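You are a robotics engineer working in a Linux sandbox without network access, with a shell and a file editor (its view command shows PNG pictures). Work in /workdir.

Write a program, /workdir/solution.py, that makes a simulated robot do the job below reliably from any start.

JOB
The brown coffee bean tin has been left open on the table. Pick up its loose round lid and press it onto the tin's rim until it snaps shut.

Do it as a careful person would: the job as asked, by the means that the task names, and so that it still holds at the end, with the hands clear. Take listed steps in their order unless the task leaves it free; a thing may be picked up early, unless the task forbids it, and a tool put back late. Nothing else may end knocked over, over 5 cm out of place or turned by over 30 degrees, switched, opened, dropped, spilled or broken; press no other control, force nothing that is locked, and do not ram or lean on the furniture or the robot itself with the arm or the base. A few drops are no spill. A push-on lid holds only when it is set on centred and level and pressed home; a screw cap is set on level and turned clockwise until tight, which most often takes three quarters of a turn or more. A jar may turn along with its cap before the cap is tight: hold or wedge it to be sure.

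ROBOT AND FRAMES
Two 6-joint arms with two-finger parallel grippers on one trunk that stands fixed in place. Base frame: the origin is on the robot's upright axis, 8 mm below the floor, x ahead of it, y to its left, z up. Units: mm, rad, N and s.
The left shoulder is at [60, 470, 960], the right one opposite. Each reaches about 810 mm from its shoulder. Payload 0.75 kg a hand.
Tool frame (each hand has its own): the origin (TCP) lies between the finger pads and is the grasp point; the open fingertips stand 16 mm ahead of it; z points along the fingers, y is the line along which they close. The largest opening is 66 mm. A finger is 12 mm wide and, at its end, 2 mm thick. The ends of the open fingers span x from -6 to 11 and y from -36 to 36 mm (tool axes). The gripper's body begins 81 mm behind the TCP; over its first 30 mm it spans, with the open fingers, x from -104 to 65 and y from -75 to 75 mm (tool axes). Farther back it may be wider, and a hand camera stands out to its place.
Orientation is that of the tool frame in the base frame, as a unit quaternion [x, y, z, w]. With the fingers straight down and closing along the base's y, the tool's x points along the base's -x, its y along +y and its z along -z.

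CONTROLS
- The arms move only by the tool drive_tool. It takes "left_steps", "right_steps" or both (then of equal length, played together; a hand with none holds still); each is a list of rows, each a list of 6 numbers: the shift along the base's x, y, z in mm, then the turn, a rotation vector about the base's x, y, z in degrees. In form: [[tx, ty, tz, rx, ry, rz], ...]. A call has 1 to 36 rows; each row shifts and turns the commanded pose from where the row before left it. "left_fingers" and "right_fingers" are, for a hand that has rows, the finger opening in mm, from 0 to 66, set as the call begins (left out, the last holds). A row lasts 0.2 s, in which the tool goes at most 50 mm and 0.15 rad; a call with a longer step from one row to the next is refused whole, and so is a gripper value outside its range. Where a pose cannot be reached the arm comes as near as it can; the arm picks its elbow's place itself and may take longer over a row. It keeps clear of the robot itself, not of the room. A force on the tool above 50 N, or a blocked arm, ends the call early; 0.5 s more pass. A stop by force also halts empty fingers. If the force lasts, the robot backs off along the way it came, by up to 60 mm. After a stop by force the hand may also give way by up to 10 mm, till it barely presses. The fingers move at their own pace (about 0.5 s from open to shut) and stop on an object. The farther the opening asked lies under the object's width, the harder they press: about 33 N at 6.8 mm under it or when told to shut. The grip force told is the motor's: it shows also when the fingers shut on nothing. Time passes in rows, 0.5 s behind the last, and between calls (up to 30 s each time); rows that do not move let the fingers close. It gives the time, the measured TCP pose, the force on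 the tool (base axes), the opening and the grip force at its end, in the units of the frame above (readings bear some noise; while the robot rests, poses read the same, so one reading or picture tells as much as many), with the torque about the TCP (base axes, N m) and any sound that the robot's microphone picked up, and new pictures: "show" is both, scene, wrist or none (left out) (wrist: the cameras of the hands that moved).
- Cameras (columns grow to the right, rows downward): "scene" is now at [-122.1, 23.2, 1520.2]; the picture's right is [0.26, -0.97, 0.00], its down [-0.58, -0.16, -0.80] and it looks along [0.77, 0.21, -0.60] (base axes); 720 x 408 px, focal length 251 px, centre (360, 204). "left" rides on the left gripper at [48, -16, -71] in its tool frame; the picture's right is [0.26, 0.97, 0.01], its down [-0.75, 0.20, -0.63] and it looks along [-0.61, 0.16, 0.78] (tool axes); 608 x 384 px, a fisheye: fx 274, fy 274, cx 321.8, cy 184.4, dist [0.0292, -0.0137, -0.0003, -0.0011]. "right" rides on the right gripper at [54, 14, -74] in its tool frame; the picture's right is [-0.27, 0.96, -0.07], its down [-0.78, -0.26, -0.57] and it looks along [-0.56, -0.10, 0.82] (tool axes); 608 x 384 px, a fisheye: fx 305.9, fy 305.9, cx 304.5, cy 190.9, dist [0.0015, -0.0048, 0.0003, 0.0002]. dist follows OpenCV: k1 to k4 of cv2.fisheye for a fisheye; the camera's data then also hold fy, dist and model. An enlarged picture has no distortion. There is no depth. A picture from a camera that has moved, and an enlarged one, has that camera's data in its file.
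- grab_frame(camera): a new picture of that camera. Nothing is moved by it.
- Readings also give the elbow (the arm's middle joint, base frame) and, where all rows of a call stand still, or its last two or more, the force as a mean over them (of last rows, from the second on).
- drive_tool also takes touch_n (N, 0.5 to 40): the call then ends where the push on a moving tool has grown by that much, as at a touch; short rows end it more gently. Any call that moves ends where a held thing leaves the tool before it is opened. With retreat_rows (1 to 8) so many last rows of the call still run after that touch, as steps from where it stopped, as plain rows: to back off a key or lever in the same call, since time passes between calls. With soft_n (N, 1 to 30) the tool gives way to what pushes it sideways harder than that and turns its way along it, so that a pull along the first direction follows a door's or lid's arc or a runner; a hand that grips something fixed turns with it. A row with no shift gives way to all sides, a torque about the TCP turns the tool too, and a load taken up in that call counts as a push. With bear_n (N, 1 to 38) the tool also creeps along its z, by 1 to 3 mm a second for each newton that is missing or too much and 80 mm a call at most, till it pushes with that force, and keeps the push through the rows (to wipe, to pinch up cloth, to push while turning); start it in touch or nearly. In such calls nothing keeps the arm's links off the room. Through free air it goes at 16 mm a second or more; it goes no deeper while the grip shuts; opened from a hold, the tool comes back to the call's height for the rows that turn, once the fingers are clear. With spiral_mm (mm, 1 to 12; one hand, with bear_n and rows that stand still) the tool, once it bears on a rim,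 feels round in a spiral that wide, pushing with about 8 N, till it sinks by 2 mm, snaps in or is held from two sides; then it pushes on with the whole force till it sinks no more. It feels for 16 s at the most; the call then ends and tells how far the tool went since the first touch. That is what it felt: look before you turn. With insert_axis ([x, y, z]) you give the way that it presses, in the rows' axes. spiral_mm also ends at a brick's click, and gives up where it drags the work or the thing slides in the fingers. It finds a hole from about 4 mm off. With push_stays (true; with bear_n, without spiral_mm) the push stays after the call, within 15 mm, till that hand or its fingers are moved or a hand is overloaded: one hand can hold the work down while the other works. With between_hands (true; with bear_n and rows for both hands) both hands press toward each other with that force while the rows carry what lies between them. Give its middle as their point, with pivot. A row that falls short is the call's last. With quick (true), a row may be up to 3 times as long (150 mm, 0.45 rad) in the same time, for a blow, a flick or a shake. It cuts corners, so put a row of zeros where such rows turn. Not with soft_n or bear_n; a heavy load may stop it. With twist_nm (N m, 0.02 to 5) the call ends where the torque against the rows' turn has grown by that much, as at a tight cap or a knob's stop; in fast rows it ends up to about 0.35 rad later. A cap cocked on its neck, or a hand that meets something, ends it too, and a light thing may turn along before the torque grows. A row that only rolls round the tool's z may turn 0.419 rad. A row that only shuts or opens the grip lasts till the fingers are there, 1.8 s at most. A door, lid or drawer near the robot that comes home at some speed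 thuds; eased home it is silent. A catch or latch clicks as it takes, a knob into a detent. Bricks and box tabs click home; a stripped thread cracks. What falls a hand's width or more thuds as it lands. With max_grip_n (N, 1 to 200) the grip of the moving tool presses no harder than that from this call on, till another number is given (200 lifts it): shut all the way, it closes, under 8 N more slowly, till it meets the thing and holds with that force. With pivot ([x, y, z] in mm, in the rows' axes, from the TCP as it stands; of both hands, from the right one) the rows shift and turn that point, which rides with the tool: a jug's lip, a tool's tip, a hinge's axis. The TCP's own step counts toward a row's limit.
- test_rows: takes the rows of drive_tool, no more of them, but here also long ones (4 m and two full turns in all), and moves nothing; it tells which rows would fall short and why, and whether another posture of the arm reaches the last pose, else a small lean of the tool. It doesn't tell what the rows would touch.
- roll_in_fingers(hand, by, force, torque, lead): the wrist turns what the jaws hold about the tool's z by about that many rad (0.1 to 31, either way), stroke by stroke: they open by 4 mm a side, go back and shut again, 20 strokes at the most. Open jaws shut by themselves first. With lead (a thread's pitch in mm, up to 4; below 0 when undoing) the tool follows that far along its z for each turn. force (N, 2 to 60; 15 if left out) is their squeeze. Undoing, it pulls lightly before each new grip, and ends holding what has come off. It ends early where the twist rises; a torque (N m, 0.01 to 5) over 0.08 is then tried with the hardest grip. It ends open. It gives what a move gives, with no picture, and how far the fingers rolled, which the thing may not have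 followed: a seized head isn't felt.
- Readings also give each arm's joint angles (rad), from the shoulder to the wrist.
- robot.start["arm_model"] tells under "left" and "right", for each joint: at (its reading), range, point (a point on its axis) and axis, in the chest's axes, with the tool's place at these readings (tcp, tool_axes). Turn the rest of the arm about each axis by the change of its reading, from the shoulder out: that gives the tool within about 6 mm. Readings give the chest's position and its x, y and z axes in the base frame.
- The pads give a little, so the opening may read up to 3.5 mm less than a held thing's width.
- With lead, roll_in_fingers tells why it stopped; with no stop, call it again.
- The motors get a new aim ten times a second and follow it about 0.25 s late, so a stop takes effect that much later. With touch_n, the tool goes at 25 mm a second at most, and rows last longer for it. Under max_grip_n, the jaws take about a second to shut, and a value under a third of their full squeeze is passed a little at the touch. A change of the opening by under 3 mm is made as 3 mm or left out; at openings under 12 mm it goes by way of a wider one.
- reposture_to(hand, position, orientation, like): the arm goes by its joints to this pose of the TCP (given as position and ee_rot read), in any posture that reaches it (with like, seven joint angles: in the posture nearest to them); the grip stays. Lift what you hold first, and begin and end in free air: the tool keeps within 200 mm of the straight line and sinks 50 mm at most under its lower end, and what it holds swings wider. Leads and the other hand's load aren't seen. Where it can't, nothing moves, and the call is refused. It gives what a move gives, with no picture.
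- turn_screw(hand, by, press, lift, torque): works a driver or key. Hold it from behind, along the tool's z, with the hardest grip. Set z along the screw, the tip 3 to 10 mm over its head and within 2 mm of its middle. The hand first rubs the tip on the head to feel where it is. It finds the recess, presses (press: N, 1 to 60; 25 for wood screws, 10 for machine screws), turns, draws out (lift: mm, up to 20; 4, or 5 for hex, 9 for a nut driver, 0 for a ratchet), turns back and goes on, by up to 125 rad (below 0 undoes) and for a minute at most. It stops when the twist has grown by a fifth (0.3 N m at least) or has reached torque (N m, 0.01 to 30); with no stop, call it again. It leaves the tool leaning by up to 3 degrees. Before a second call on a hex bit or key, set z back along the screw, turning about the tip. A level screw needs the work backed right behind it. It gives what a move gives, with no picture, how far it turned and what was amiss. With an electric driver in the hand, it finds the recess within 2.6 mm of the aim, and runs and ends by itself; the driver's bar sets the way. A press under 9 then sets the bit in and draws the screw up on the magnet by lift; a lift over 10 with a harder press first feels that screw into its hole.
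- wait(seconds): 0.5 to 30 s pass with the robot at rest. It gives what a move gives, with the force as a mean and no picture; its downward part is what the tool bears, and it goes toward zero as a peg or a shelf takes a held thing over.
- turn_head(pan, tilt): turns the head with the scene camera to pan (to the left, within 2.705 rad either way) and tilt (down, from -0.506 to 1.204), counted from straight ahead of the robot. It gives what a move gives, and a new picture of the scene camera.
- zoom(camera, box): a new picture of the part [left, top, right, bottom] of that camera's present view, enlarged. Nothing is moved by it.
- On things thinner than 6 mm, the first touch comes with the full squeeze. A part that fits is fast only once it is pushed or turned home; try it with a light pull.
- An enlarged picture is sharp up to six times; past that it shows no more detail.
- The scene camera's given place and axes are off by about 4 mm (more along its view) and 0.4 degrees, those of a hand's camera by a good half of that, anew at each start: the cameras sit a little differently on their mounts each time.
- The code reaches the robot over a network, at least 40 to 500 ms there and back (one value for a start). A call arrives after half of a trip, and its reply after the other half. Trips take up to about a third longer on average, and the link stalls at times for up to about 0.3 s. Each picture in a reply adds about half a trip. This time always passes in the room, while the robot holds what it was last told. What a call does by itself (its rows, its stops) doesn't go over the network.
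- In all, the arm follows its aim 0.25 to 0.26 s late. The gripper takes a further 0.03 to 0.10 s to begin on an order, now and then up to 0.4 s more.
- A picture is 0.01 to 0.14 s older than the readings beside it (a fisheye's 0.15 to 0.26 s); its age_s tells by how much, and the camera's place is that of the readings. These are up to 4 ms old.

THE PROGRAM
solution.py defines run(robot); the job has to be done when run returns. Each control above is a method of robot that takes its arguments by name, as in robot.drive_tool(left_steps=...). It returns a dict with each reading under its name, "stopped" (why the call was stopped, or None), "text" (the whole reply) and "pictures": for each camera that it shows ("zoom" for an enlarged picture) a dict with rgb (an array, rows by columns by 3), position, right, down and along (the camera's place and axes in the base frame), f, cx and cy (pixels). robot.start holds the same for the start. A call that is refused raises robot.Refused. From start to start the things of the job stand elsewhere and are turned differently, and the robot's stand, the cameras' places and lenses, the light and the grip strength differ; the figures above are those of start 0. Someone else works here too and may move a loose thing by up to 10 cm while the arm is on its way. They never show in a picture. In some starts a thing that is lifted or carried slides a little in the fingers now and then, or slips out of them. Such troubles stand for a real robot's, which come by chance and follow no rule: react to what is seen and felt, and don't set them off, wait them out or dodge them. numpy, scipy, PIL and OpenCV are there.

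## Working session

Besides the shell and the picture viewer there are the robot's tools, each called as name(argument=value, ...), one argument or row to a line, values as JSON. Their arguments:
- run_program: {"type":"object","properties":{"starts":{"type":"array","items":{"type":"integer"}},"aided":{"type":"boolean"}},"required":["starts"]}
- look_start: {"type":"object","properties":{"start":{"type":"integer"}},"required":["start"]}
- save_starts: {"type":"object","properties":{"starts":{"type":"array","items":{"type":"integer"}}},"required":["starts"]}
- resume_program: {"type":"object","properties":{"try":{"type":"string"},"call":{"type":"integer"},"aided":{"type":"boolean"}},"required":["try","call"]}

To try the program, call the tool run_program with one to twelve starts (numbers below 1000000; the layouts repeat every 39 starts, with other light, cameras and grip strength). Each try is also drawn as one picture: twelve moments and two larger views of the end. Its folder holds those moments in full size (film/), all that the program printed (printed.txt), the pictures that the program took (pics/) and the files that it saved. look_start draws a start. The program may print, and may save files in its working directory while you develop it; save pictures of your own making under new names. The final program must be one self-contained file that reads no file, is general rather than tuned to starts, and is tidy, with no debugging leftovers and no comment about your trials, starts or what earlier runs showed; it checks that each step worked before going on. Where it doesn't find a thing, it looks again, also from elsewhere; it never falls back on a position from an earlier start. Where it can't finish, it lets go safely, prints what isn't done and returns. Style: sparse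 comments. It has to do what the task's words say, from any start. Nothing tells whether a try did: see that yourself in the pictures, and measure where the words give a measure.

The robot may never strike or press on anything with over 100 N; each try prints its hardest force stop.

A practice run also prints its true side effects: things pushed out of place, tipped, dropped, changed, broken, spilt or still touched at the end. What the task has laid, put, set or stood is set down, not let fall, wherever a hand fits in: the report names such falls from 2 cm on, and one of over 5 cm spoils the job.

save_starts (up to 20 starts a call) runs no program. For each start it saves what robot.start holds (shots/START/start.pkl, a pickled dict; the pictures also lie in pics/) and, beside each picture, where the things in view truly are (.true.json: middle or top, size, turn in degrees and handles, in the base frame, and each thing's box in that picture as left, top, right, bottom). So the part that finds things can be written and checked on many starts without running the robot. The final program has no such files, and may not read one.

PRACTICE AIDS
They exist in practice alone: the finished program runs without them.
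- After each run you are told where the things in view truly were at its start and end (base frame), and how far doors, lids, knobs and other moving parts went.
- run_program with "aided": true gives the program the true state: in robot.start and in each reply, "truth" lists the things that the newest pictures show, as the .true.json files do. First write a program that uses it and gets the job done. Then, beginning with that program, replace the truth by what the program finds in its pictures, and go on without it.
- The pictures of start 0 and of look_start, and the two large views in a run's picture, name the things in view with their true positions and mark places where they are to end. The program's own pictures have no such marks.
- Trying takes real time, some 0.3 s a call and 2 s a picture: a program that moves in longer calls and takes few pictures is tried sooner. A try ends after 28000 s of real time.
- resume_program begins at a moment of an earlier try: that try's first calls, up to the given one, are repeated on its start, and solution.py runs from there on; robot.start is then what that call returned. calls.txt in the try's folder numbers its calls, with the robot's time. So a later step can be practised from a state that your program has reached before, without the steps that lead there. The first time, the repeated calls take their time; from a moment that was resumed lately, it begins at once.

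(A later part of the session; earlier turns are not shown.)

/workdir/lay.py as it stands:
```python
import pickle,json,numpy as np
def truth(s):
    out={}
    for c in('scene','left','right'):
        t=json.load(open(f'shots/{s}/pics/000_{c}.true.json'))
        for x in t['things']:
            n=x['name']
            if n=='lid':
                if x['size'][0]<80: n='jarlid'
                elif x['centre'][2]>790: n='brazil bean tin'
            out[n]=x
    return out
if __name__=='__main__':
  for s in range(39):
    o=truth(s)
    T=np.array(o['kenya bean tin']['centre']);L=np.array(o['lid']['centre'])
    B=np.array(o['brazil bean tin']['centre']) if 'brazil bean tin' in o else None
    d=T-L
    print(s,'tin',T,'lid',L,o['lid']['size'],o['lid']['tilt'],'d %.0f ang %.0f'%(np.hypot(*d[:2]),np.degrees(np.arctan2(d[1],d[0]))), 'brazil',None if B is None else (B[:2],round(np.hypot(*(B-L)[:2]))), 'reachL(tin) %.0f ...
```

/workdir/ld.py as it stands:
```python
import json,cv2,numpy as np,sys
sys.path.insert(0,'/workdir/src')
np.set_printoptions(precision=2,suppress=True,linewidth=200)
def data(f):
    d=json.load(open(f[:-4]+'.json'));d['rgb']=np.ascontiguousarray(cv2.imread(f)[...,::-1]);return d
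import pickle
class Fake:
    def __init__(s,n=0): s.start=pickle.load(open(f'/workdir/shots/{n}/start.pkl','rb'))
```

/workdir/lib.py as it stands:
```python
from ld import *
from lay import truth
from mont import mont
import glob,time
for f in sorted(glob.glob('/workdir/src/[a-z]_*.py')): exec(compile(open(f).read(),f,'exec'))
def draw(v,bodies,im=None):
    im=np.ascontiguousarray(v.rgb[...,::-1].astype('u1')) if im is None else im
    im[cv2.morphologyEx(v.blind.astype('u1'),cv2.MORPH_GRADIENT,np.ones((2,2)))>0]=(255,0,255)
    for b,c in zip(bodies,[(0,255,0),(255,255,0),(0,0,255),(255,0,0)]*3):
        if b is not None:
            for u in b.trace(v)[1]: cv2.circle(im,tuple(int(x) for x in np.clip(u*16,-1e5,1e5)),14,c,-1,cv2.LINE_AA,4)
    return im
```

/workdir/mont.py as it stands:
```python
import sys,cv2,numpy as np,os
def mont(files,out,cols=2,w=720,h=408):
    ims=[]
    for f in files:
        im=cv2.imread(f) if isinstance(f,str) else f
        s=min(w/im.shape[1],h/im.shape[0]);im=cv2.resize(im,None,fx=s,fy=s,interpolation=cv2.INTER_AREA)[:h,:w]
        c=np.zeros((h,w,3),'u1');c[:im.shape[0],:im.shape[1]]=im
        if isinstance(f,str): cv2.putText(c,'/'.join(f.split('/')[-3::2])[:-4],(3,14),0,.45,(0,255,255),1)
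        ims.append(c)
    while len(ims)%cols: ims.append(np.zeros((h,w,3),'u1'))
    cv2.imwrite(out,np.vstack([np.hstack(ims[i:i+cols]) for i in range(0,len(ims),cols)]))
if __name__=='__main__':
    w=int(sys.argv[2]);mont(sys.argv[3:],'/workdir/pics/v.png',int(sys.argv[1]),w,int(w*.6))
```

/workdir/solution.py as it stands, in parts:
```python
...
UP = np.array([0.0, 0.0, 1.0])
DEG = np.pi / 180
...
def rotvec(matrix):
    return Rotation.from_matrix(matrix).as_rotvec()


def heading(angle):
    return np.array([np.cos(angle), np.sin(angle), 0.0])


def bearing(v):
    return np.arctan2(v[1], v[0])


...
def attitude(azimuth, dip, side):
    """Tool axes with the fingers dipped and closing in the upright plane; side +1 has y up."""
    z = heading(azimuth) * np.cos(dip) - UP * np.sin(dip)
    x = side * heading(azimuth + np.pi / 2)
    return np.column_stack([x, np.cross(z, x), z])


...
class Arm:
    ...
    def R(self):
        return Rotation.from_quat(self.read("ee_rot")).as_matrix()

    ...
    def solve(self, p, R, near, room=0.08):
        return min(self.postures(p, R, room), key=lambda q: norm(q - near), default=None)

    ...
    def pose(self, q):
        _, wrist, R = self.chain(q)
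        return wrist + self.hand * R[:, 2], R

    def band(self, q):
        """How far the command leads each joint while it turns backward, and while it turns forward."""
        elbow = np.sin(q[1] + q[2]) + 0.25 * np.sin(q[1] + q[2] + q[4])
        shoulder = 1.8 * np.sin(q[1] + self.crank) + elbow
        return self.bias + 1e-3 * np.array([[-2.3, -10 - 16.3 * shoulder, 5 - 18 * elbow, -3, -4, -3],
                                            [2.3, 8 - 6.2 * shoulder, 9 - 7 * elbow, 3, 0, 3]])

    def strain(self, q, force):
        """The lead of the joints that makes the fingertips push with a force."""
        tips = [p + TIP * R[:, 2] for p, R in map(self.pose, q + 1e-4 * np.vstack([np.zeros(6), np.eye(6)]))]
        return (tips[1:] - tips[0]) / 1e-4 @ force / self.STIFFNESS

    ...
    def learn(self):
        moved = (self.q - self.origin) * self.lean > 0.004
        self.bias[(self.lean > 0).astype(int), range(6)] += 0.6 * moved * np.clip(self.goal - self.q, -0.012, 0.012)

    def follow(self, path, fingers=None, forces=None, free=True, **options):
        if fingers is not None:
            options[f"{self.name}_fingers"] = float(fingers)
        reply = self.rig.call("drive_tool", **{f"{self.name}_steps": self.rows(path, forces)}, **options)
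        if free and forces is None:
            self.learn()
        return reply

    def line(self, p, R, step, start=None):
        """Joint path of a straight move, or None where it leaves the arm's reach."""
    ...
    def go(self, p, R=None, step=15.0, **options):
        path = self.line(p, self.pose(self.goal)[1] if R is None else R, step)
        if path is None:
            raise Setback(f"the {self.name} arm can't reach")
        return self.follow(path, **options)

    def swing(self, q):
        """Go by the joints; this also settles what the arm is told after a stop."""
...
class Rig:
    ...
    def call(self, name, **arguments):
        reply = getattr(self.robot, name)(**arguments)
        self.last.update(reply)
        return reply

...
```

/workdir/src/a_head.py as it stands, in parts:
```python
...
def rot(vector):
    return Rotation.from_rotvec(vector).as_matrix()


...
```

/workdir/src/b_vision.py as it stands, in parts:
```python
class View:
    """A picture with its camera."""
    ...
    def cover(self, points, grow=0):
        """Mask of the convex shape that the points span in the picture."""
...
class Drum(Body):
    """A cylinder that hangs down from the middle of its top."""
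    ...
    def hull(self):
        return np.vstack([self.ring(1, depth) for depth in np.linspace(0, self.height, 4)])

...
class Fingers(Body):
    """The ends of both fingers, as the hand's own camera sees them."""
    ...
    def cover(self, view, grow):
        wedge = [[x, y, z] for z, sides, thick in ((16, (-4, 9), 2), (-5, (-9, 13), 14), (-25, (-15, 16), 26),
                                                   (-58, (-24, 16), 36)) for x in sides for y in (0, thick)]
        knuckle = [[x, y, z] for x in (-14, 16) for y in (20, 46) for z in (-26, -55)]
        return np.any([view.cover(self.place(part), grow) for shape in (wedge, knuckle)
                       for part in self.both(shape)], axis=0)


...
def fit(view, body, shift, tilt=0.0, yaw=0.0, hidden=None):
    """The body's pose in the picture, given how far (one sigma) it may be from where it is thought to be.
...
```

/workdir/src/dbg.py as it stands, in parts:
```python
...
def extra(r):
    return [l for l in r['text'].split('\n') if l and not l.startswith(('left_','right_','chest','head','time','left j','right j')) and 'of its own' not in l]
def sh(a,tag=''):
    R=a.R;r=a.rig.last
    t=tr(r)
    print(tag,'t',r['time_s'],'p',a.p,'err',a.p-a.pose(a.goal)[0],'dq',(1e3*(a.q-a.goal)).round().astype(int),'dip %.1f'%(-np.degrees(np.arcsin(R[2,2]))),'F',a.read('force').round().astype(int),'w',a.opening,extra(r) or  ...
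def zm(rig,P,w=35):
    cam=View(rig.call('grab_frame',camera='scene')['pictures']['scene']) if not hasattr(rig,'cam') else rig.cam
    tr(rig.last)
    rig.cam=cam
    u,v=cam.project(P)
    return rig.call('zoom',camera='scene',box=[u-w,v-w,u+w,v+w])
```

```bash
cd /workdir && head -18 runs/015_start0/printed.txt
```

```text
 t 115.0 p [ 443.6 -171.7  974.3] err [ 0.5  0.5 -1. ] dq [ 0  5 -1  0 -5  1] dip 15.8 F [11  9 -9] w 18.4  [('lid', [530, -123, 845], 7), ('tin', [529, -123, 786], 0)]
 t 117.5 p [ 524.5 -126.5  950.1] err [0.3 0.  0.4] dq [ 0  0 -2 -1  2  0] dip 65.0 F [-18 -14  -4] w 18.4  [('lid', [530, -123, 845], 7), ('tin', [529, -123, 786], 0)]
 t 119.4 p [ 522.9 -126.1  899.3] err [-1.3  0.4 -0.4] dq [ 1 -3  6  3 -5 -6] dip 64.9 F [2 1 5] w 0.0  [('lid', [530, -123, 845], 7), ('tin', [529, -123, 786], 0)]
 t 121.3 p [ 524.5 -126.6  880.3] err [ 0.3 -0.1  0.6] dq [ 1  0 -3 -7  4  6] dip 65.1 F [4 4 6] w 0.0  [('lid', [530, -123, 845], 7), ('tin', [529, -123, 786], 0)]
 t 123.2 p [ 524.1 -126.6  874.5] err [-0.1 -0.1 -0.2] dq [ 1 -1  2 -6 -3  7] dip 64.9 F [4 3 6] w 0.0  [('lid', [530, -123, 845], 7), ('tin', [529, -123, 786], 0)]
 t 124.9 p [ 524.4 -127.3  871.4] err [ 0.2 -0.8  0.7] dq [ 0 -2  0 -6  3  5] dip 65.1 F [2 2 6] w 0.0  [('lid', [530, -123, 845], 7), ('tin', [529, -123, 786], 0)]
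 t 126.7 p [ 525.5 -127.   869.2] err [ 1.3 -0.5  2.5] dq [-2 -4  0  2 -1  0] dip 64.7 F [-5 -2  6] w 0.0  [('lid', [530, -123, 845], 7), ('tin', [529, -123, 786], 0)]
 t 128.8 p [ 526.2 -126.5  869. ] err [2.  0.  6.3] dq [-3 -8 -5  6  4 -2] dip 64.5 F [-3 -2 10] w 0.0  [('lid', [531, -122, 845], 7), ('tin', [529, -123, 786], 0)]
(4, []) t 130.3 p [ 526.2 -126.4  868.8] err [ 2.   0.1 -0.2] dq [ -2   1   2   2 -13   1] dip 64.4 F [ 9  6 11] w 0.0  [('lid', [531, -122, 845], 7), ('tin', [529, -123, 786], 0)]
(8, []) t 131.7 p [ 526.  -126.4  868.5] err [ 1.8  0.1 -0.3] dq [ -2   1   1   1 -11   2] dip 64.5 F [-4 -5 13] w 0.0  [('lid', [530, -122, 845], 7), ('tin', [529, -123, 786], 0)]
(12, ['heard: snap']) t 133.2 p [ 524.4 -126.7  863.4] err [ 0.2 -0.2 -5.1] dq [-1  8  3  2 -9  3] dip 65.1 F [-4 -3 17] w 0.0  [('lid', [528, -123, 841], 0), ('tin', [529, -123, 786], 0)]
(16, []) t 134.7 p [ 524.9 -126.4  863.3] err [ 0.7  0.1 -0.1] dq [-1  2 -2  2  0  2] dip 64.9 F [-8 -7 24] w 0.0  [('lid', [529, -123, 841], 0), ('tin', [529, -123, 786], 0)]
(20, []) t 136.4 p [ 525.  -126.3  863.5] err [0.8 0.2 0.2] dq [-1  1 -1  1 -2  6] dip 64.8 F [ 6  3 33] w 0.0  [('lid', [529, -123, 841], 0), ('tin', [529, -123, 786], 0)]
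(25, []) t 137.8 p [ 525.1 -126.2  863.4] err [ 0.9  0.3 -0.1] dq [-1  0  1  1 -7  5] dip 64.7 F [ 1  0 35] w 0.0  [('lid', [529, -123, 841], 0), ('tin', [529, -123, 786], 0)]
(30, []) t 139.3 p [ 525.2 -126.1  863.2] err [ 1.   0.4 -0.2] dq [-1  1  0  0 -7  5] dip 64.7 F [ 9  4 45] w 0.0  [('lid', [529, -123, 841], 0), ('tin', [529, -123, 786], 0)]
(35, []) t 140.8 p [ 525.2 -126.1  863.2] err [1.  0.4 0. ] dq [ -1   0   3   2 -10   5] dip 64.6 F [-1 -2 48] w 0.0  [('lid', [529, -123, 841], 0), ('tin', [529, -123, 786], 0)]
(25, []) t 142.3 p [ 525.3 -126.1  863.3] err [1.1 0.4 0.1] dq [-1  0  1  4 -8  5] dip 64.6 F [ 1  0 38] w 0.0  [('lid', [529, -123, 841], 0), ('tin', [529, -123, 786], 0)]
(15, []) t 143.8 p [ 525.2 -126.2  863.6] err [1.  0.3 0.3] dq [-1  0  0  1 -6  5] dip 64.7 F [-8 -5 23] w 0.0  [('lid', [529, -123, 841], 0), ('tin', [529, -123, 786], 0)]
```

```bash
cd /workdir && cat > src/exp.py <<'E'
def run(robot):
    rig=Rig(robot);L,R=rig.left,rig.right
    tin=np.array([528,-124,844.])
    zm(rig,tin)
    rig.call('drive_tool',right_steps=[[-10,-6,0,0,0,0]]*3)
    R.swing(R.solve(R.p+[0,0,130],R.R,R.q));sh(R)
    az=bearing(tin-R.shoulder);h=heading(az)
    M=attitude(az,65*DEG,1)
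    c=tin+[0,0,3]-14*M[:,2]
    R.swing(R.solve(c+[0,0,90],M,np.array([0,0,1,0,1,1.5])));R.learn()
    R.go(c+[0,0,40],M,fingers=0);zm(rig,tin);sh(R)
    R.go(c+[0,0,20])
    for dz in (11,7,3,-1):
        R.go(c+[0,0,dz],step=2)
        if R.p[2]-c[2]-dz>3: break
    P=np.r_[c[:2],R.p[2]]
    f0=0
    for f in (6,12,18,24,30,15,0):
        P[2]=R.p[2]
        q=R.solve(P,M,R.q)
        R.origin=R.q;R.goal=q
        rows=[]
        for ff in np.linspace(f0,f,4)[1:]:
            lo,hi=R.band(q)
            p,Rr=R.pose(q+lo+(hi-lo)*(R.lean+1)/2+R.strain(q,-UP*ff))
            rows.append([*(p-R.aim[0]),*rotvec(Rr@R.aim[1].T)/DEG]);R.aim=p,Rr
        r=rig.call('drive_tool',right_steps=np.array(rows).tolist());e=extra(r)
        zm(rig,tin);sh(R,(f,e));f0=f
    R.go(c+[0,0,30],step=2);zm(rig,tin);sh(R);rig.call('grab_frame',camera='right')
E
cat src/[a-z]_*.py src/dbg.py src/exp.py > solution.py
```

```text
(no output)
```

resume_program(
  try="008_start0",
  call=104,
  aided=true,
)

```text
start 0: the program ran to its end; ended at 140 s after 27 calls; force stops 0; side effects: none; picture: runs/016_start0/film.png
truly, at the start (base frame, mm): kenya bean tin middle [528.0, -124.0, 786.0], turned -10.0 degrees; lid middle [517.0, 74.0, 734.0], turned -26.0 degrees; lid middle [656.0, 231.0, 841.0], turned -133.0 degrees; brazil bean tin middle [656.0, 231.0, 786.0], turned -133.0 degrees
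truly, at the end (base frame, mm): kenya bean tin middle [529.0, -123.0, 786.0], turned -11.0 degrees; lid middle [531.0, -122.0, 845.0], turned -22.0 degrees; table wiping cloth middle [674.0, -411.0, 728.0], its own corners [[540.0, -326.0, 729.0], [587.0, -539.0, 729.0], [802.0, -493.0, 729.0], [755.0, -280.0, 729.0]], 100% lying open; lid middle [656.0, 231.0, 841.0], turned -133.0 degrees; brazil bean tin middle [656.0, 231.0, 786.0], turned -133.0 degrees; lid middle [908.0, -260.0, 812.0], turned -134.0 degrees; onion jar middle [908.0, -260.0, 772.0], turned -134.0 degrees; cutlery tub middle [939.0, -80.0, 767.0], turned -64.0 degrees
 t 116.3 p [ 423.7 -180.4  976.4] err [-0.1 -0.6 -1.4] dq [-2  2  2 -6  0  8] dip 16.0 F [ -2   0 -12] w 18.4  [('lid', [530, -123, 845], 7), ('tin', [529, -123, 786], 0)]
 t 120.7 p [ 522.9 -127.8  899.6] err [-0.3 -0.3 -0.1] dq [-1 -2  4  2 -3 -2] dip 65.0 F [5 2 7] w 0.0  [('lid', [530, -123, 845], 7), ('tin', [529, -123, 786], 0)]
(6, []) t 127.3 p [ 524.6 -127.2  869.1] err [ 1.4  0.3 -0.7] dq [-2  3 -1  6 -6 -5] dip 64.7 F [-16 -11   9] w 0.0  [('lid', [530, -123, 845], 7), ('tin', [529, -123, 786], 0)]
(12, []) t 128.8 p [ 524.9 -126.9  868.8] err [ 1.7  0.6 -0.3] dq [-1  3 -3  1 -6  4] dip 64.7 F [-10  -8  16] w 0.0  [('lid', [531, -123, 845], 7), ('tin', [529, -123, 786], 0)]
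(18, []) t 130.3 p [ 525.2 -127.2  868.6] err [ 2.   0.3 -0.2] dq [-2  3 -4  1 -5  7] dip 64.7 F [-16 -13  21] w 0.0  [('lid', [531, -123, 845], 7), ('tin', [529, -123, 786], 0)]
(24, []) t 131.8 p [ 525.3 -127.1  868.4] err [ 2.1  0.4 -0.2] dq [-2  4 -5  2 -5  3] dip 64.7 F [-8 -7 30] w 0.0  [('lid', [531, -123, 845], 7), ('tin', [529, -123, 786], 0)]
(30, []) t 133.3 p [ 525.3 -127.1  868.3] err [ 2.1  0.4 -0.1] dq [-2  4 -5  2 -5  3] dip 64.7 F [-6 -5 37] w 0.0  [('lid', [531, -123, 845], 7), ('tin', [529, -123, 786], 0)]
(15, []) t 134.7 p [ 525.4 -127.2  868.5] err [2.2 0.3 0.2] dq [-3  4 -6  4 -2  2] dip 64.7 F [-6 -4 21] w 0.0  [('lid', [531, -123, 845], 7), ('tin', [529, -123, 786], 0)]
(0, []) t 136.2 p [ 525.4 -127.2  868.9] err [2.2 0.3 0.4] dq [-2  3 -4 -1 -5  3] dip 64.6 F [-6 -5  6] w 0.0  [('lid', [531, -123, 845], 7), ('tin', [529, -123, 786], 0)]
 t 139.7 p [ 523.  -127.   888.7] err [-0.2  0.5 -1. ] dq [-1  3 -4  9  4 -6] dip 65.2 F [ -2  -2 -10] w 0.0  [('lid', [531, -122, 845], 7), ('tin', [529, -123, 786], 0)]
```

```bash
cd /workdir && head -3 runs/016_start0/printed.txt; python3 mont.py 2 640 $(ls runs/015_start0/pics/*right.png) $(ls runs/015_start0/pics/*zoom.png | sed -n '3p;$p') $(ls runs/016_start0/pics/*right.png)
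```

```text
 t 116.3 p [ 423.7 -180.4  976.4] err [-0.1 -0.6 -1.4] dq [-2  2  2 -6  0  8] dip 16.0 F [ -2   0 -12] w 18.4  [('lid', [530, -123, 845], 7), ('tin', [529, -123, 786], 0)]
 t 120.7 p [ 522.9 -127.8  899.6] err [-0.3 -0.3 -0.1] dq [-1 -2  4  2 -3 -2] dip 65.0 F [5 2 7] w 0.0  [('lid', [530, -123, 845], 7), ('tin', [529, -123, 786], 0)]
(6, []) t 127.3 p [ 524.6 -127.2  869.1] err [ 1.4  0.3 -0.7] dq [-2  3 -1  6 -6 -5] dip 64.7 F [-16 -11   9] w 0.0  [('lid', [530, -123, 845], 7), ('tin', [529, -123, 786], 0)]
```

View /workdir/pics/v.png

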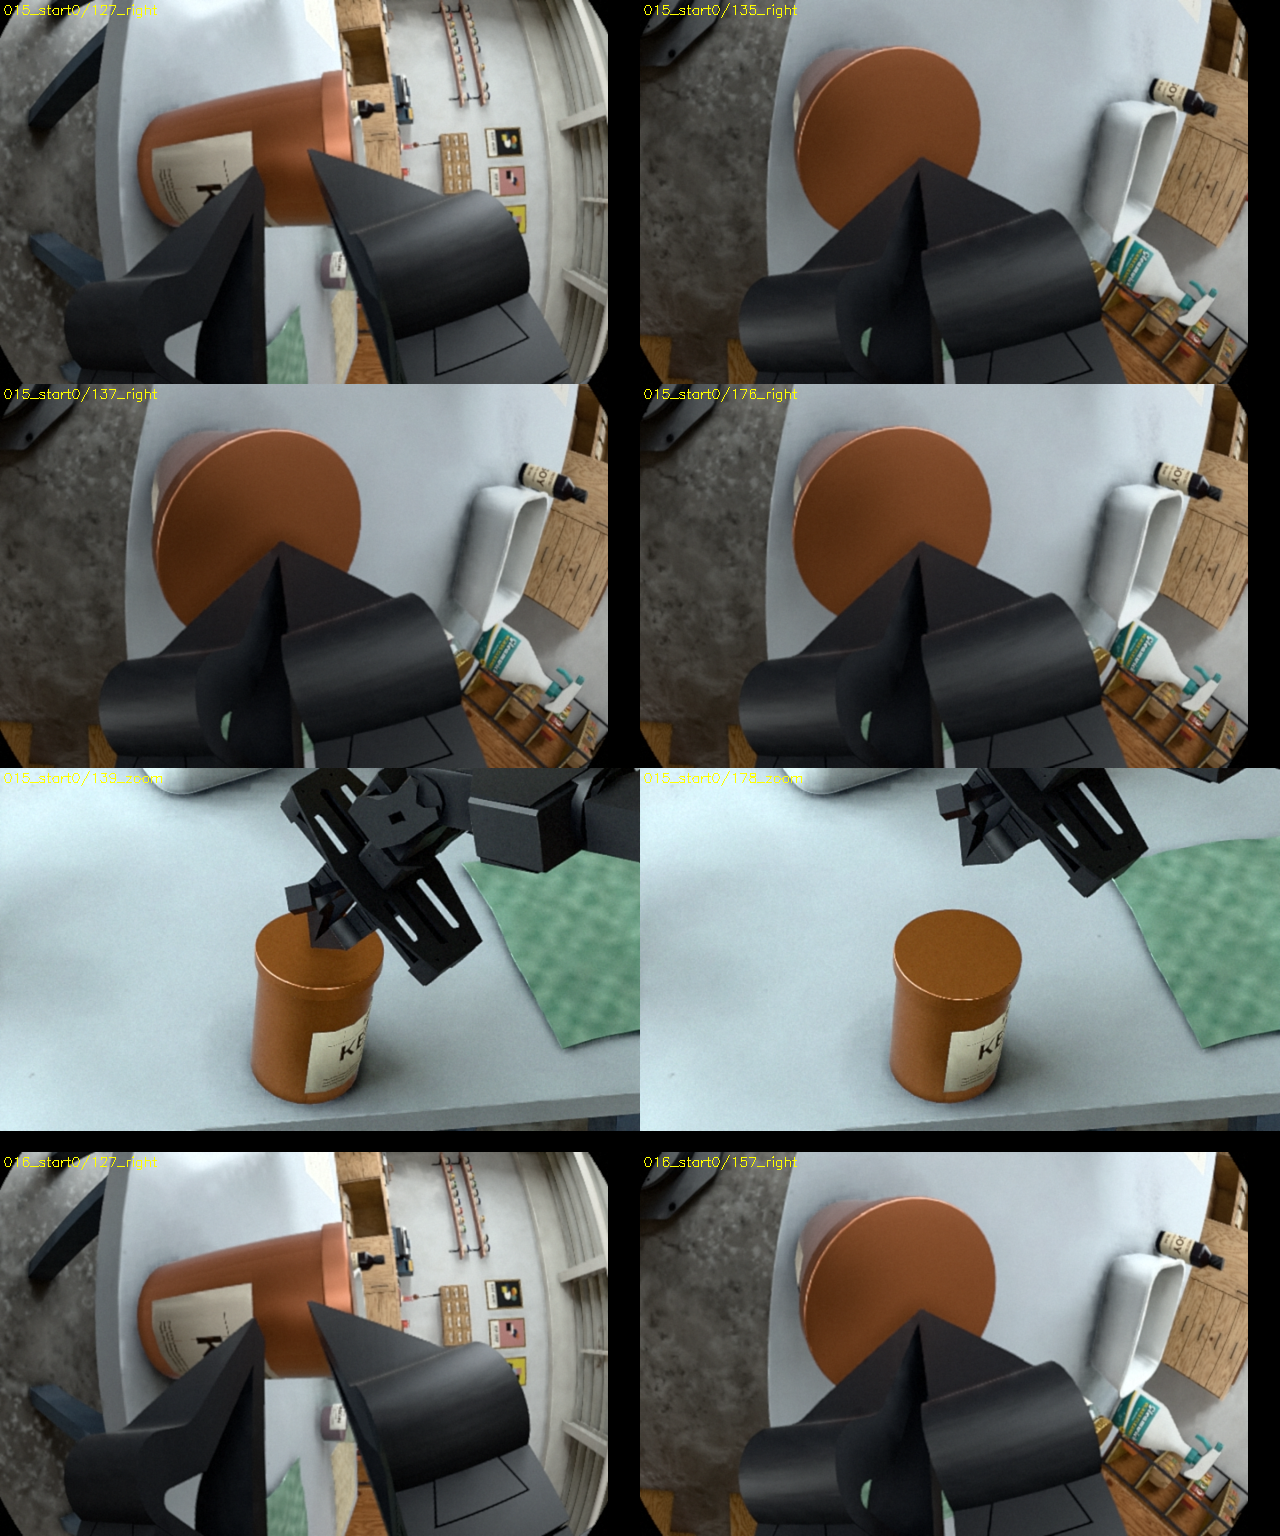

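```bash
cd /workdir && cat >> src/dbg.py <<'E'
def bear(A,pts,M,fs):
    rows=[]
    for P,ff in zip(pts,fs):
        q=A.solve(P,M,A.q);A.goal=q
        lo,hi=A.band(q)
        p,Rr=A.pose(q+lo+(hi-lo)*(A.lean+1)/2+A.strain(q,ff))
        rows.append([*(p-A.aim[0]),*rotvec(Rr@A.aim[1].T)/DEG]);A.aim=p,Rr
    return extra(A.rig.call('drive_tool',**{A.name+'_steps':np.array(rows).tolist()}))
E
cat > src/exp.py <<'E'
def run(robot):
    rig=Rig(robot);L,R=rig.left,rig.right
    tin=np.array([529,-123,844.])
    zm(rig,tin)
    R.swing(R.solve(R.p+[-10,-10,130],R.R,R.q));sh(R)
    az=bearing(tin-R.shoulder);h=heading(az)
    M=attitude(az,65*DEG,1)
    c=tin+[0,0,3]-14*M[:,2]
    R.swing(R.solve(c+[0,0,90],M,np.array([0,0,1,0,1,1.5])));R.learn()
    R.go(c+[0,0,40],M,fingers=0)
    R.go(c+[0,0,20])
    for dz in (11,7,3,-1):
        R.go(c+[0,0,dz],step=2)
        if R.p[2]-c[2]-dz>3: break
    P=R.p
    zm(rig,tin);sh(R)
    for k in (2,4,6,8,10):
        path=R.line(P-k*h,M,1)
        r=R.follow(path,forces=[-UP*4]*9);e=extra(r)
        zm(rig,tin);sh(R,(k,e))
    R.go(c+[0,0,30],step=2);zm(rig,tin);sh(R);rig.call('grab_frame',camera='right')
E
cat src/[a-z]_*.py src/dbg.py src/exp.py > solution.py
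```

```text
(no output)
```

resume_program(
  try="008_start0",
  call=104,
  aided=true,
)

```text
start 0: the program ran to its end; ended at 140 s after 23 calls; force stops 0; side effects: none; picture: runs/017_start0/film.png
truly, at the start (base frame, mm): kenya bean tin middle [528.0, -124.0, 786.0], turned -10.0 degrees; lid middle [517.0, 74.0, 734.0], turned -26.0 degrees; lid middle [656.0, 231.0, 841.0], turned -133.0 degrees; brazil bean tin middle [656.0, 231.0, 786.0], turned -133.0 degrees
truly, at the end (base frame, mm): kenya bean tin middle [524.0, -126.0, 786.0], turned -10.0 degrees; lid middle [523.0, -126.0, 842.0], turned -23.0 degrees; table wiping cloth middle [674.0, -411.0, 728.0], its own corners [[540.0, -326.0, 729.0], [587.0, -539.0, 729.0], [802.0, -493.0, 729.0], [755.0, -280.0, 729.0]], 100% lying open; lid middle [656.0, 231.0, 841.0], turned -133.0 degrees; brazil bean tin middle [656.0, 231.0, 786.0], turned -133.0 degrees; lid middle [908.0, -260.0, 812.0], turned -134.0 degrees; onion jar middle [908.0, -260.0, 772.0], turned -134.0 degrees; cutlery tub middle [939.0, -80.0, 767.0], turned -64.0 degrees
 t 115.0 p [ 443.6 -171.7  974.3] err [ 0.5  0.5 -1. ] dq [ 0  5 -1  0 -5  1] dip 15.8 F [11  9 -9] w 18.4  [('lid', [530, -123, 845], 7), ('tin', [529, -123, 786], 0)]
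 t 126.4 p [ 526.6 -126.1  869. ] err [2.4 0.4 6.3] dq [-1 -9 -2 -3 -3 -1] dip 64.2 F [ 3  3 10] w 0.0  [('lid', [531, -122, 845], 7), ('tin', [529, -122, 786], 0)]
(2, []) t 128.1 p [ 526.1 -126.5  868.9] err [ 1.1  0.8 -0.1] dq [ 0  4 -7  2  1  0] dip 64.9 F [-15 -10   5] w 0.0  [('lid', [530, -123, 845], 7), ('tin', [529, -122, 786], 0)]
(4, []) t 130.2 p [ 523.3 -128.9  869.3] err [-0.1 -0.4  0.3] dq [-2 -1  2  5  0 -1] dip 65.0 F [18 13  1] w 0.0  [('lid', [527, -125, 845], 7), ('tin', [526, -124, 786], 0)]
(6, []) t 131.8 p [ 521.  -130.8  865.5] err [-0.8 -1.1 -3.5] dq [-1  3  5 -1 -3  5] dip 65.3 F [19 12  0] w 0.0  [('lid', [526, -124, 842], 0), ('tin', [526, -125, 786], 0)]
(8, []) t 133.9 p [ 520.1 -131.3  865.4] err [-0.1 -0.4 -3.6] dq [ 0  6  1 -3 -3  6] dip 65.2 F [17 13 -1] w 0.0  [('lid', [525, -125, 842], 0), ('tin', [526, -125, 786], 0)]
(10, []) t 136.0 p [ 518.2 -132.9  865.6] err [-0.4 -0.9 -3.4] dq [-1  6  0 -1  2  3] dip 65.4 F [18 12 -3] w 0.0  [('lid', [523, -126, 842], 0), ('tin', [524, -126, 786], 0)]
 t 139.9 p [ 523.4 -126.3  888. ] err [-0.8  0.2 -1.7] dq [-1 -1  8  7 -9 -8] dip 64.9 F [-2 -2 -9] w 0.0  [('lid', [523, -126, 842], 0), ('tin', [524, -126, 786], 0)]
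```

```bash
cd /workdir && python3 mont.py 2 720 runs/012_start{22,13,29,1}/pics/003_zoom.png; cat t1.py
```

```text
from lib import *
ims=[]
for d in sorted(glob.glob('runs/012_*')):
    s=int(d.split('start')[1]);t=truth(s);t0=time.time()
    v=View(data(d+'/pics/003_zoom.png'))
    tin=find_tin(v,840);lid=find_lid(v,tin) if tin else None
    e=find_edge(v,lid.p,tin.p[2]-116,v.cover(tin.hull(),4)|v.cover(lid.hull(),4)) if lid else None
    print(s,tin and (tin.p-t['kenya bean tin']['centre']-[0,0,58],round(tin.support,2),np.array(face_colour(v,tin,v.blind))),lid and (lid.p-t['lid']['centre']-[0,0,6],round(lid.support,2),np.array(face_colour(v,lid,v.cover(tin.hull(),3)))),e and np.array([e.depth(lid.p),e.depth(tin.p),bearing(e.inward)/DEG,e.support]),round(time.time()-t0,1))
    ims.append(draw(v,[tin,lid,e])[80:350,130:610])
mont(ims,'pics/v.png',4,480,270)
```

View /workdir/pics/v.png

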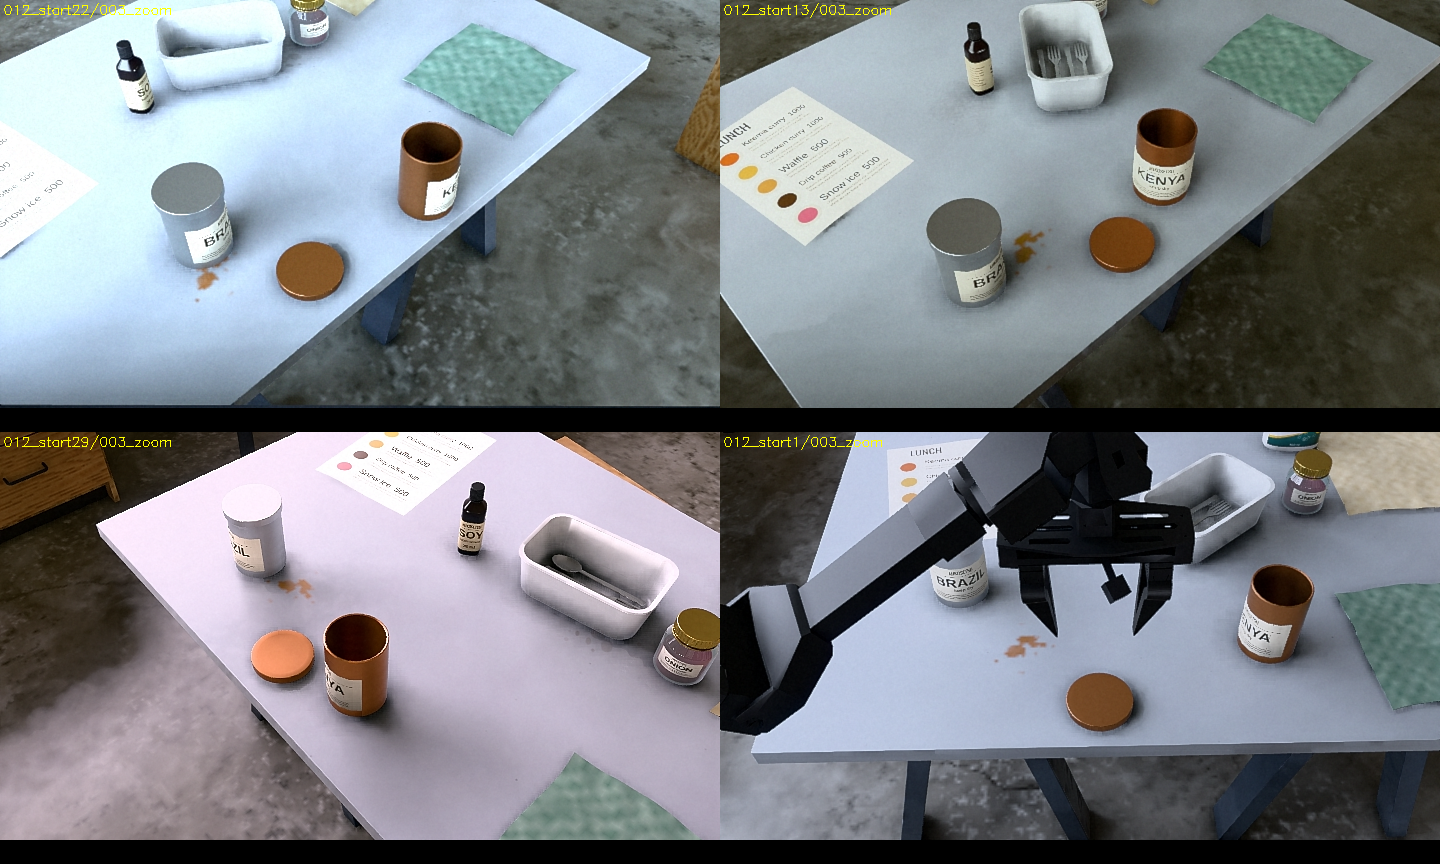

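```bash
cd /workdir && cat runs/015_start0/pics/135_right.json; echo; cat t2.py; cat > t4.py <<'E'
from lib import *
st=Fake(0).start
v0=View(st['pictures']['right']);p0=np.array(st['right_position']);R0=Rotation.from_quat(st['right_ee_rot']).as_matrix()
cp=R0.T@(v0.p-p0);cR=R0.T@v0.R
def tool(v):
    R=v.R@cR.T;return v.p-R@cp,R
ims=[]
for f,w,lid in [('start0/pics/000_right.png',66,None),('runs/015_start0/pics/135_right.png',0,[530,-123,851]),('runs/015_start0/pics/176_right.png',0,[529,-122,847]),('runs/015_start0/pics/127_right.png',18.4,[530,-123,851]),('runs/008_start0/pics/099_right.png',10.5,[530,-122,861]),('runs/008_start0/pics/065_right.png',10.5,'h')]:
    v=View(data(f));p,R=tool(v)
    F=fit(v,Fingers(p,R,w),3)
    print(f,R.T@(F.p-p),round(F.support,2))
    v.p-=F.p-p;F=Fingers(p,R,w);v.blind=F.cover(v,4)
    B=[F]
    if lid is not None:
        if lid=='h': L=Drum(p+R@[0,6,54],45.5,12,R@rot([-np.pi/2,0,0]))
        else: L=Drum(np.array(lid)+[0,0,10*(w>0)],45.5,12)
        T=None
        if w>0 and lid!='h':
            T=fit(v,Drum([528,-124,854],42,116),10,0.07,hidden=v.cover(L.hull(),10));print('  tin',T.p,T.axis*57,T.support,T.seen)
        L=fit(v,L,8,0.15,hidden=None if T is None else v.cover(T.hull(),2));print('  lid',L.p,L.axis*57,L.support,L.seen,R.T@(L.p-p))
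        B+=[L,T]
    ims.append(draw(v,B))
mont(ims,'pics/v.png',2,608,384)
E
python3 t4.py
```

```text
{"position": [475.7, -94.5, 972.2], "right": [0.8347, 0.2882, 0.4694], "down": [0.088, -0.911, 0.4029], "along": [0.5437, -0.2951, -0.7857], "f": 305.9, "cx": 304.5, "cy": 190.9, "fy": 305.9, "dist": [0.0015, -0.0048, 0.0003, 0.0002], "model": "fisheye", "age_s": 0.237}
from lib import *
from scipy.optimize import least_squares
D=[]
for s in range(39):
    d=Fake(s).start
    for h in('left','right'):
        D.append((View(d['pictures'][h]),np.array(d[h+'_position']),Rotation.from_quat(d[h+'_ee_rot']).as_matrix(),d[h+'_grip_width']))
# hand-read start values from start 3 right
v,p,R,w=D[7]
def hit(u,axis,val):
    d=v.rays(np.array(u))@R;e=(v.p-p)@R;return e+d*(val-e[axis])/d[axis]
f=lambda x,y:[(x-912)/1.5,(y+60)/1.5]
print(hit(f(1250,150),2,16),hit(f(1062,275),2,-25),hit(f(1522,105),2,16),hit(f(1745,177),2,-25),hit(f(1213,470),1,-33),hit(f(1628,450),1,33),hit(f(1268,180),1,-33),hit(f(1518,133),1,33))
a=hit(f(1062,275),2,-25)
Fingers.LINES=np.array([[[6.0,3.0,13],[a[0],-a[1]-33,-25]],[[-5.,0,13],[-9.0,0,-35]]])
Fingers.LINES[0,1]=Fingers.LINES[0,0]+(Fingers.LINES[0,1]-Fingers.LINES[0,0])*33/38
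for it in range(4):
    obs=[]
    for v,p,R,w in D:
        F=fit(v,Fingers(p,R,w),3)
        pts,u,n=F.trace(v);o,wt=find_edges(v,v.dark,u,n,[16,10,5,3][it])
        obs.append((F,u+o[:,None]*n,n,wt))
    off=np.array([(F.p-p)@R for (F,*_),(v,p,R,w) in zip(obs,D)]);sup=np.array([F.support for F,*_ in obs])
    print(off.mean(0),off.std(0),np.percentile(sup,[0,10,50]))
    L0=Fingers.LINES.copy()
    def setl(x):
        L=L0.copy();L[0,:,:2]+=x[:4].reshape(2,2);L[1,:,:2]+=x[4:8].reshape(2,2);Fingers.LINES=L
    def res(x):
        setl(x);r=[];offs=[]
        for (F,t,n,wt),(v,p,R,w) in zip(obs,D):
            pts,u,_=F.trace(v);e=((t-u)*n).sum(1);J=(pixel_rates(v,F,pts,np.ones(6))[:3]*n).sum(2).T
            ww=wt/(1+(e/[10,6,3,1][it])**2)
            d=np.linalg.solve(J.T*ww@J+np.eye(3)/6,J.T*ww@e-(F.p-p)/6);r+=[wt*(e-J@d),(F.p+d-p)/2.5];offs.append((F.p+d-p)@R)
        return np.concatenate(r+[np.tile(np.mean(offs,0)*3,30)])
    x=least_squares(res,np.zeros(8),loss='soft_l1',max_nfev=14,diff_step=None).x;setl(x);print(Fingers.LINES.round(1).tolist())
ims=[]
for v,p,R,w in D[4:10]:
    F=fit(v,Fingers(p,R,w),3);v.blind=F.cover(v,3);ims.append(draw(v,[F]));print(round(F.support,2),end=' ')
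mont(ims,'pics/v.png',3,560,354)
start0/pics/000_right.png [-1.27 -0.45 -0.  ] 0.98
runs/015_start0/pics/135_right.png [-1.58 -0.88 -0.93] 0.5
  lid [ 530.91 -122.06  849.82] [ 6.04 -2.4  56.63] 0.9636363636363636 0.6875 [ -1.91 -12.57  48.44]
runs/015_start0/pics/176_right.png [-1.58 -0.88 -0.93] 0.44
  lid [ 531.06 -122.04  849.03] [ 4.68 -1.51 56.79] 0.9444444444444444 0.675 [-0.88 -8.94 39.95]
runs/015_start0/pics/127_right.png [-0.03 -0.14 -2.69] 0.86
  tin [ 537.16 -131.51  843.33] [ 0.38 -2.61 56.94] 1.0 0.45384615384615384
  lid [ 524.12 -118.69  877.86] [-0.6  -1.25 56.98] 0.5576923076923077 0.65 [-11.89  54.48  70.06]
runs/008_start0/pics/099_right.png [-0.12 -0.32 -2.22] 0.58
  tin [ 532.96 -130.73  844.16] [-0.22 -3.04 56.92] 0.967741935483871 0.47692307692307695
  lid [ 526.67 -121.44  897.52] [ 6.42 -2.16 56.6 ] 0.6216216216216216 0.578125 [-7.85 40.72 45.23]
runs/008_start0/pics/065_right.png [ 1.1   0.09 -4.79] 0.89
  lid [480.48  71.4  765.35] [ 0.81  5.31 56.75] 0.9230769230769231 0.4875 [-22.96  14.6   55.84]
```

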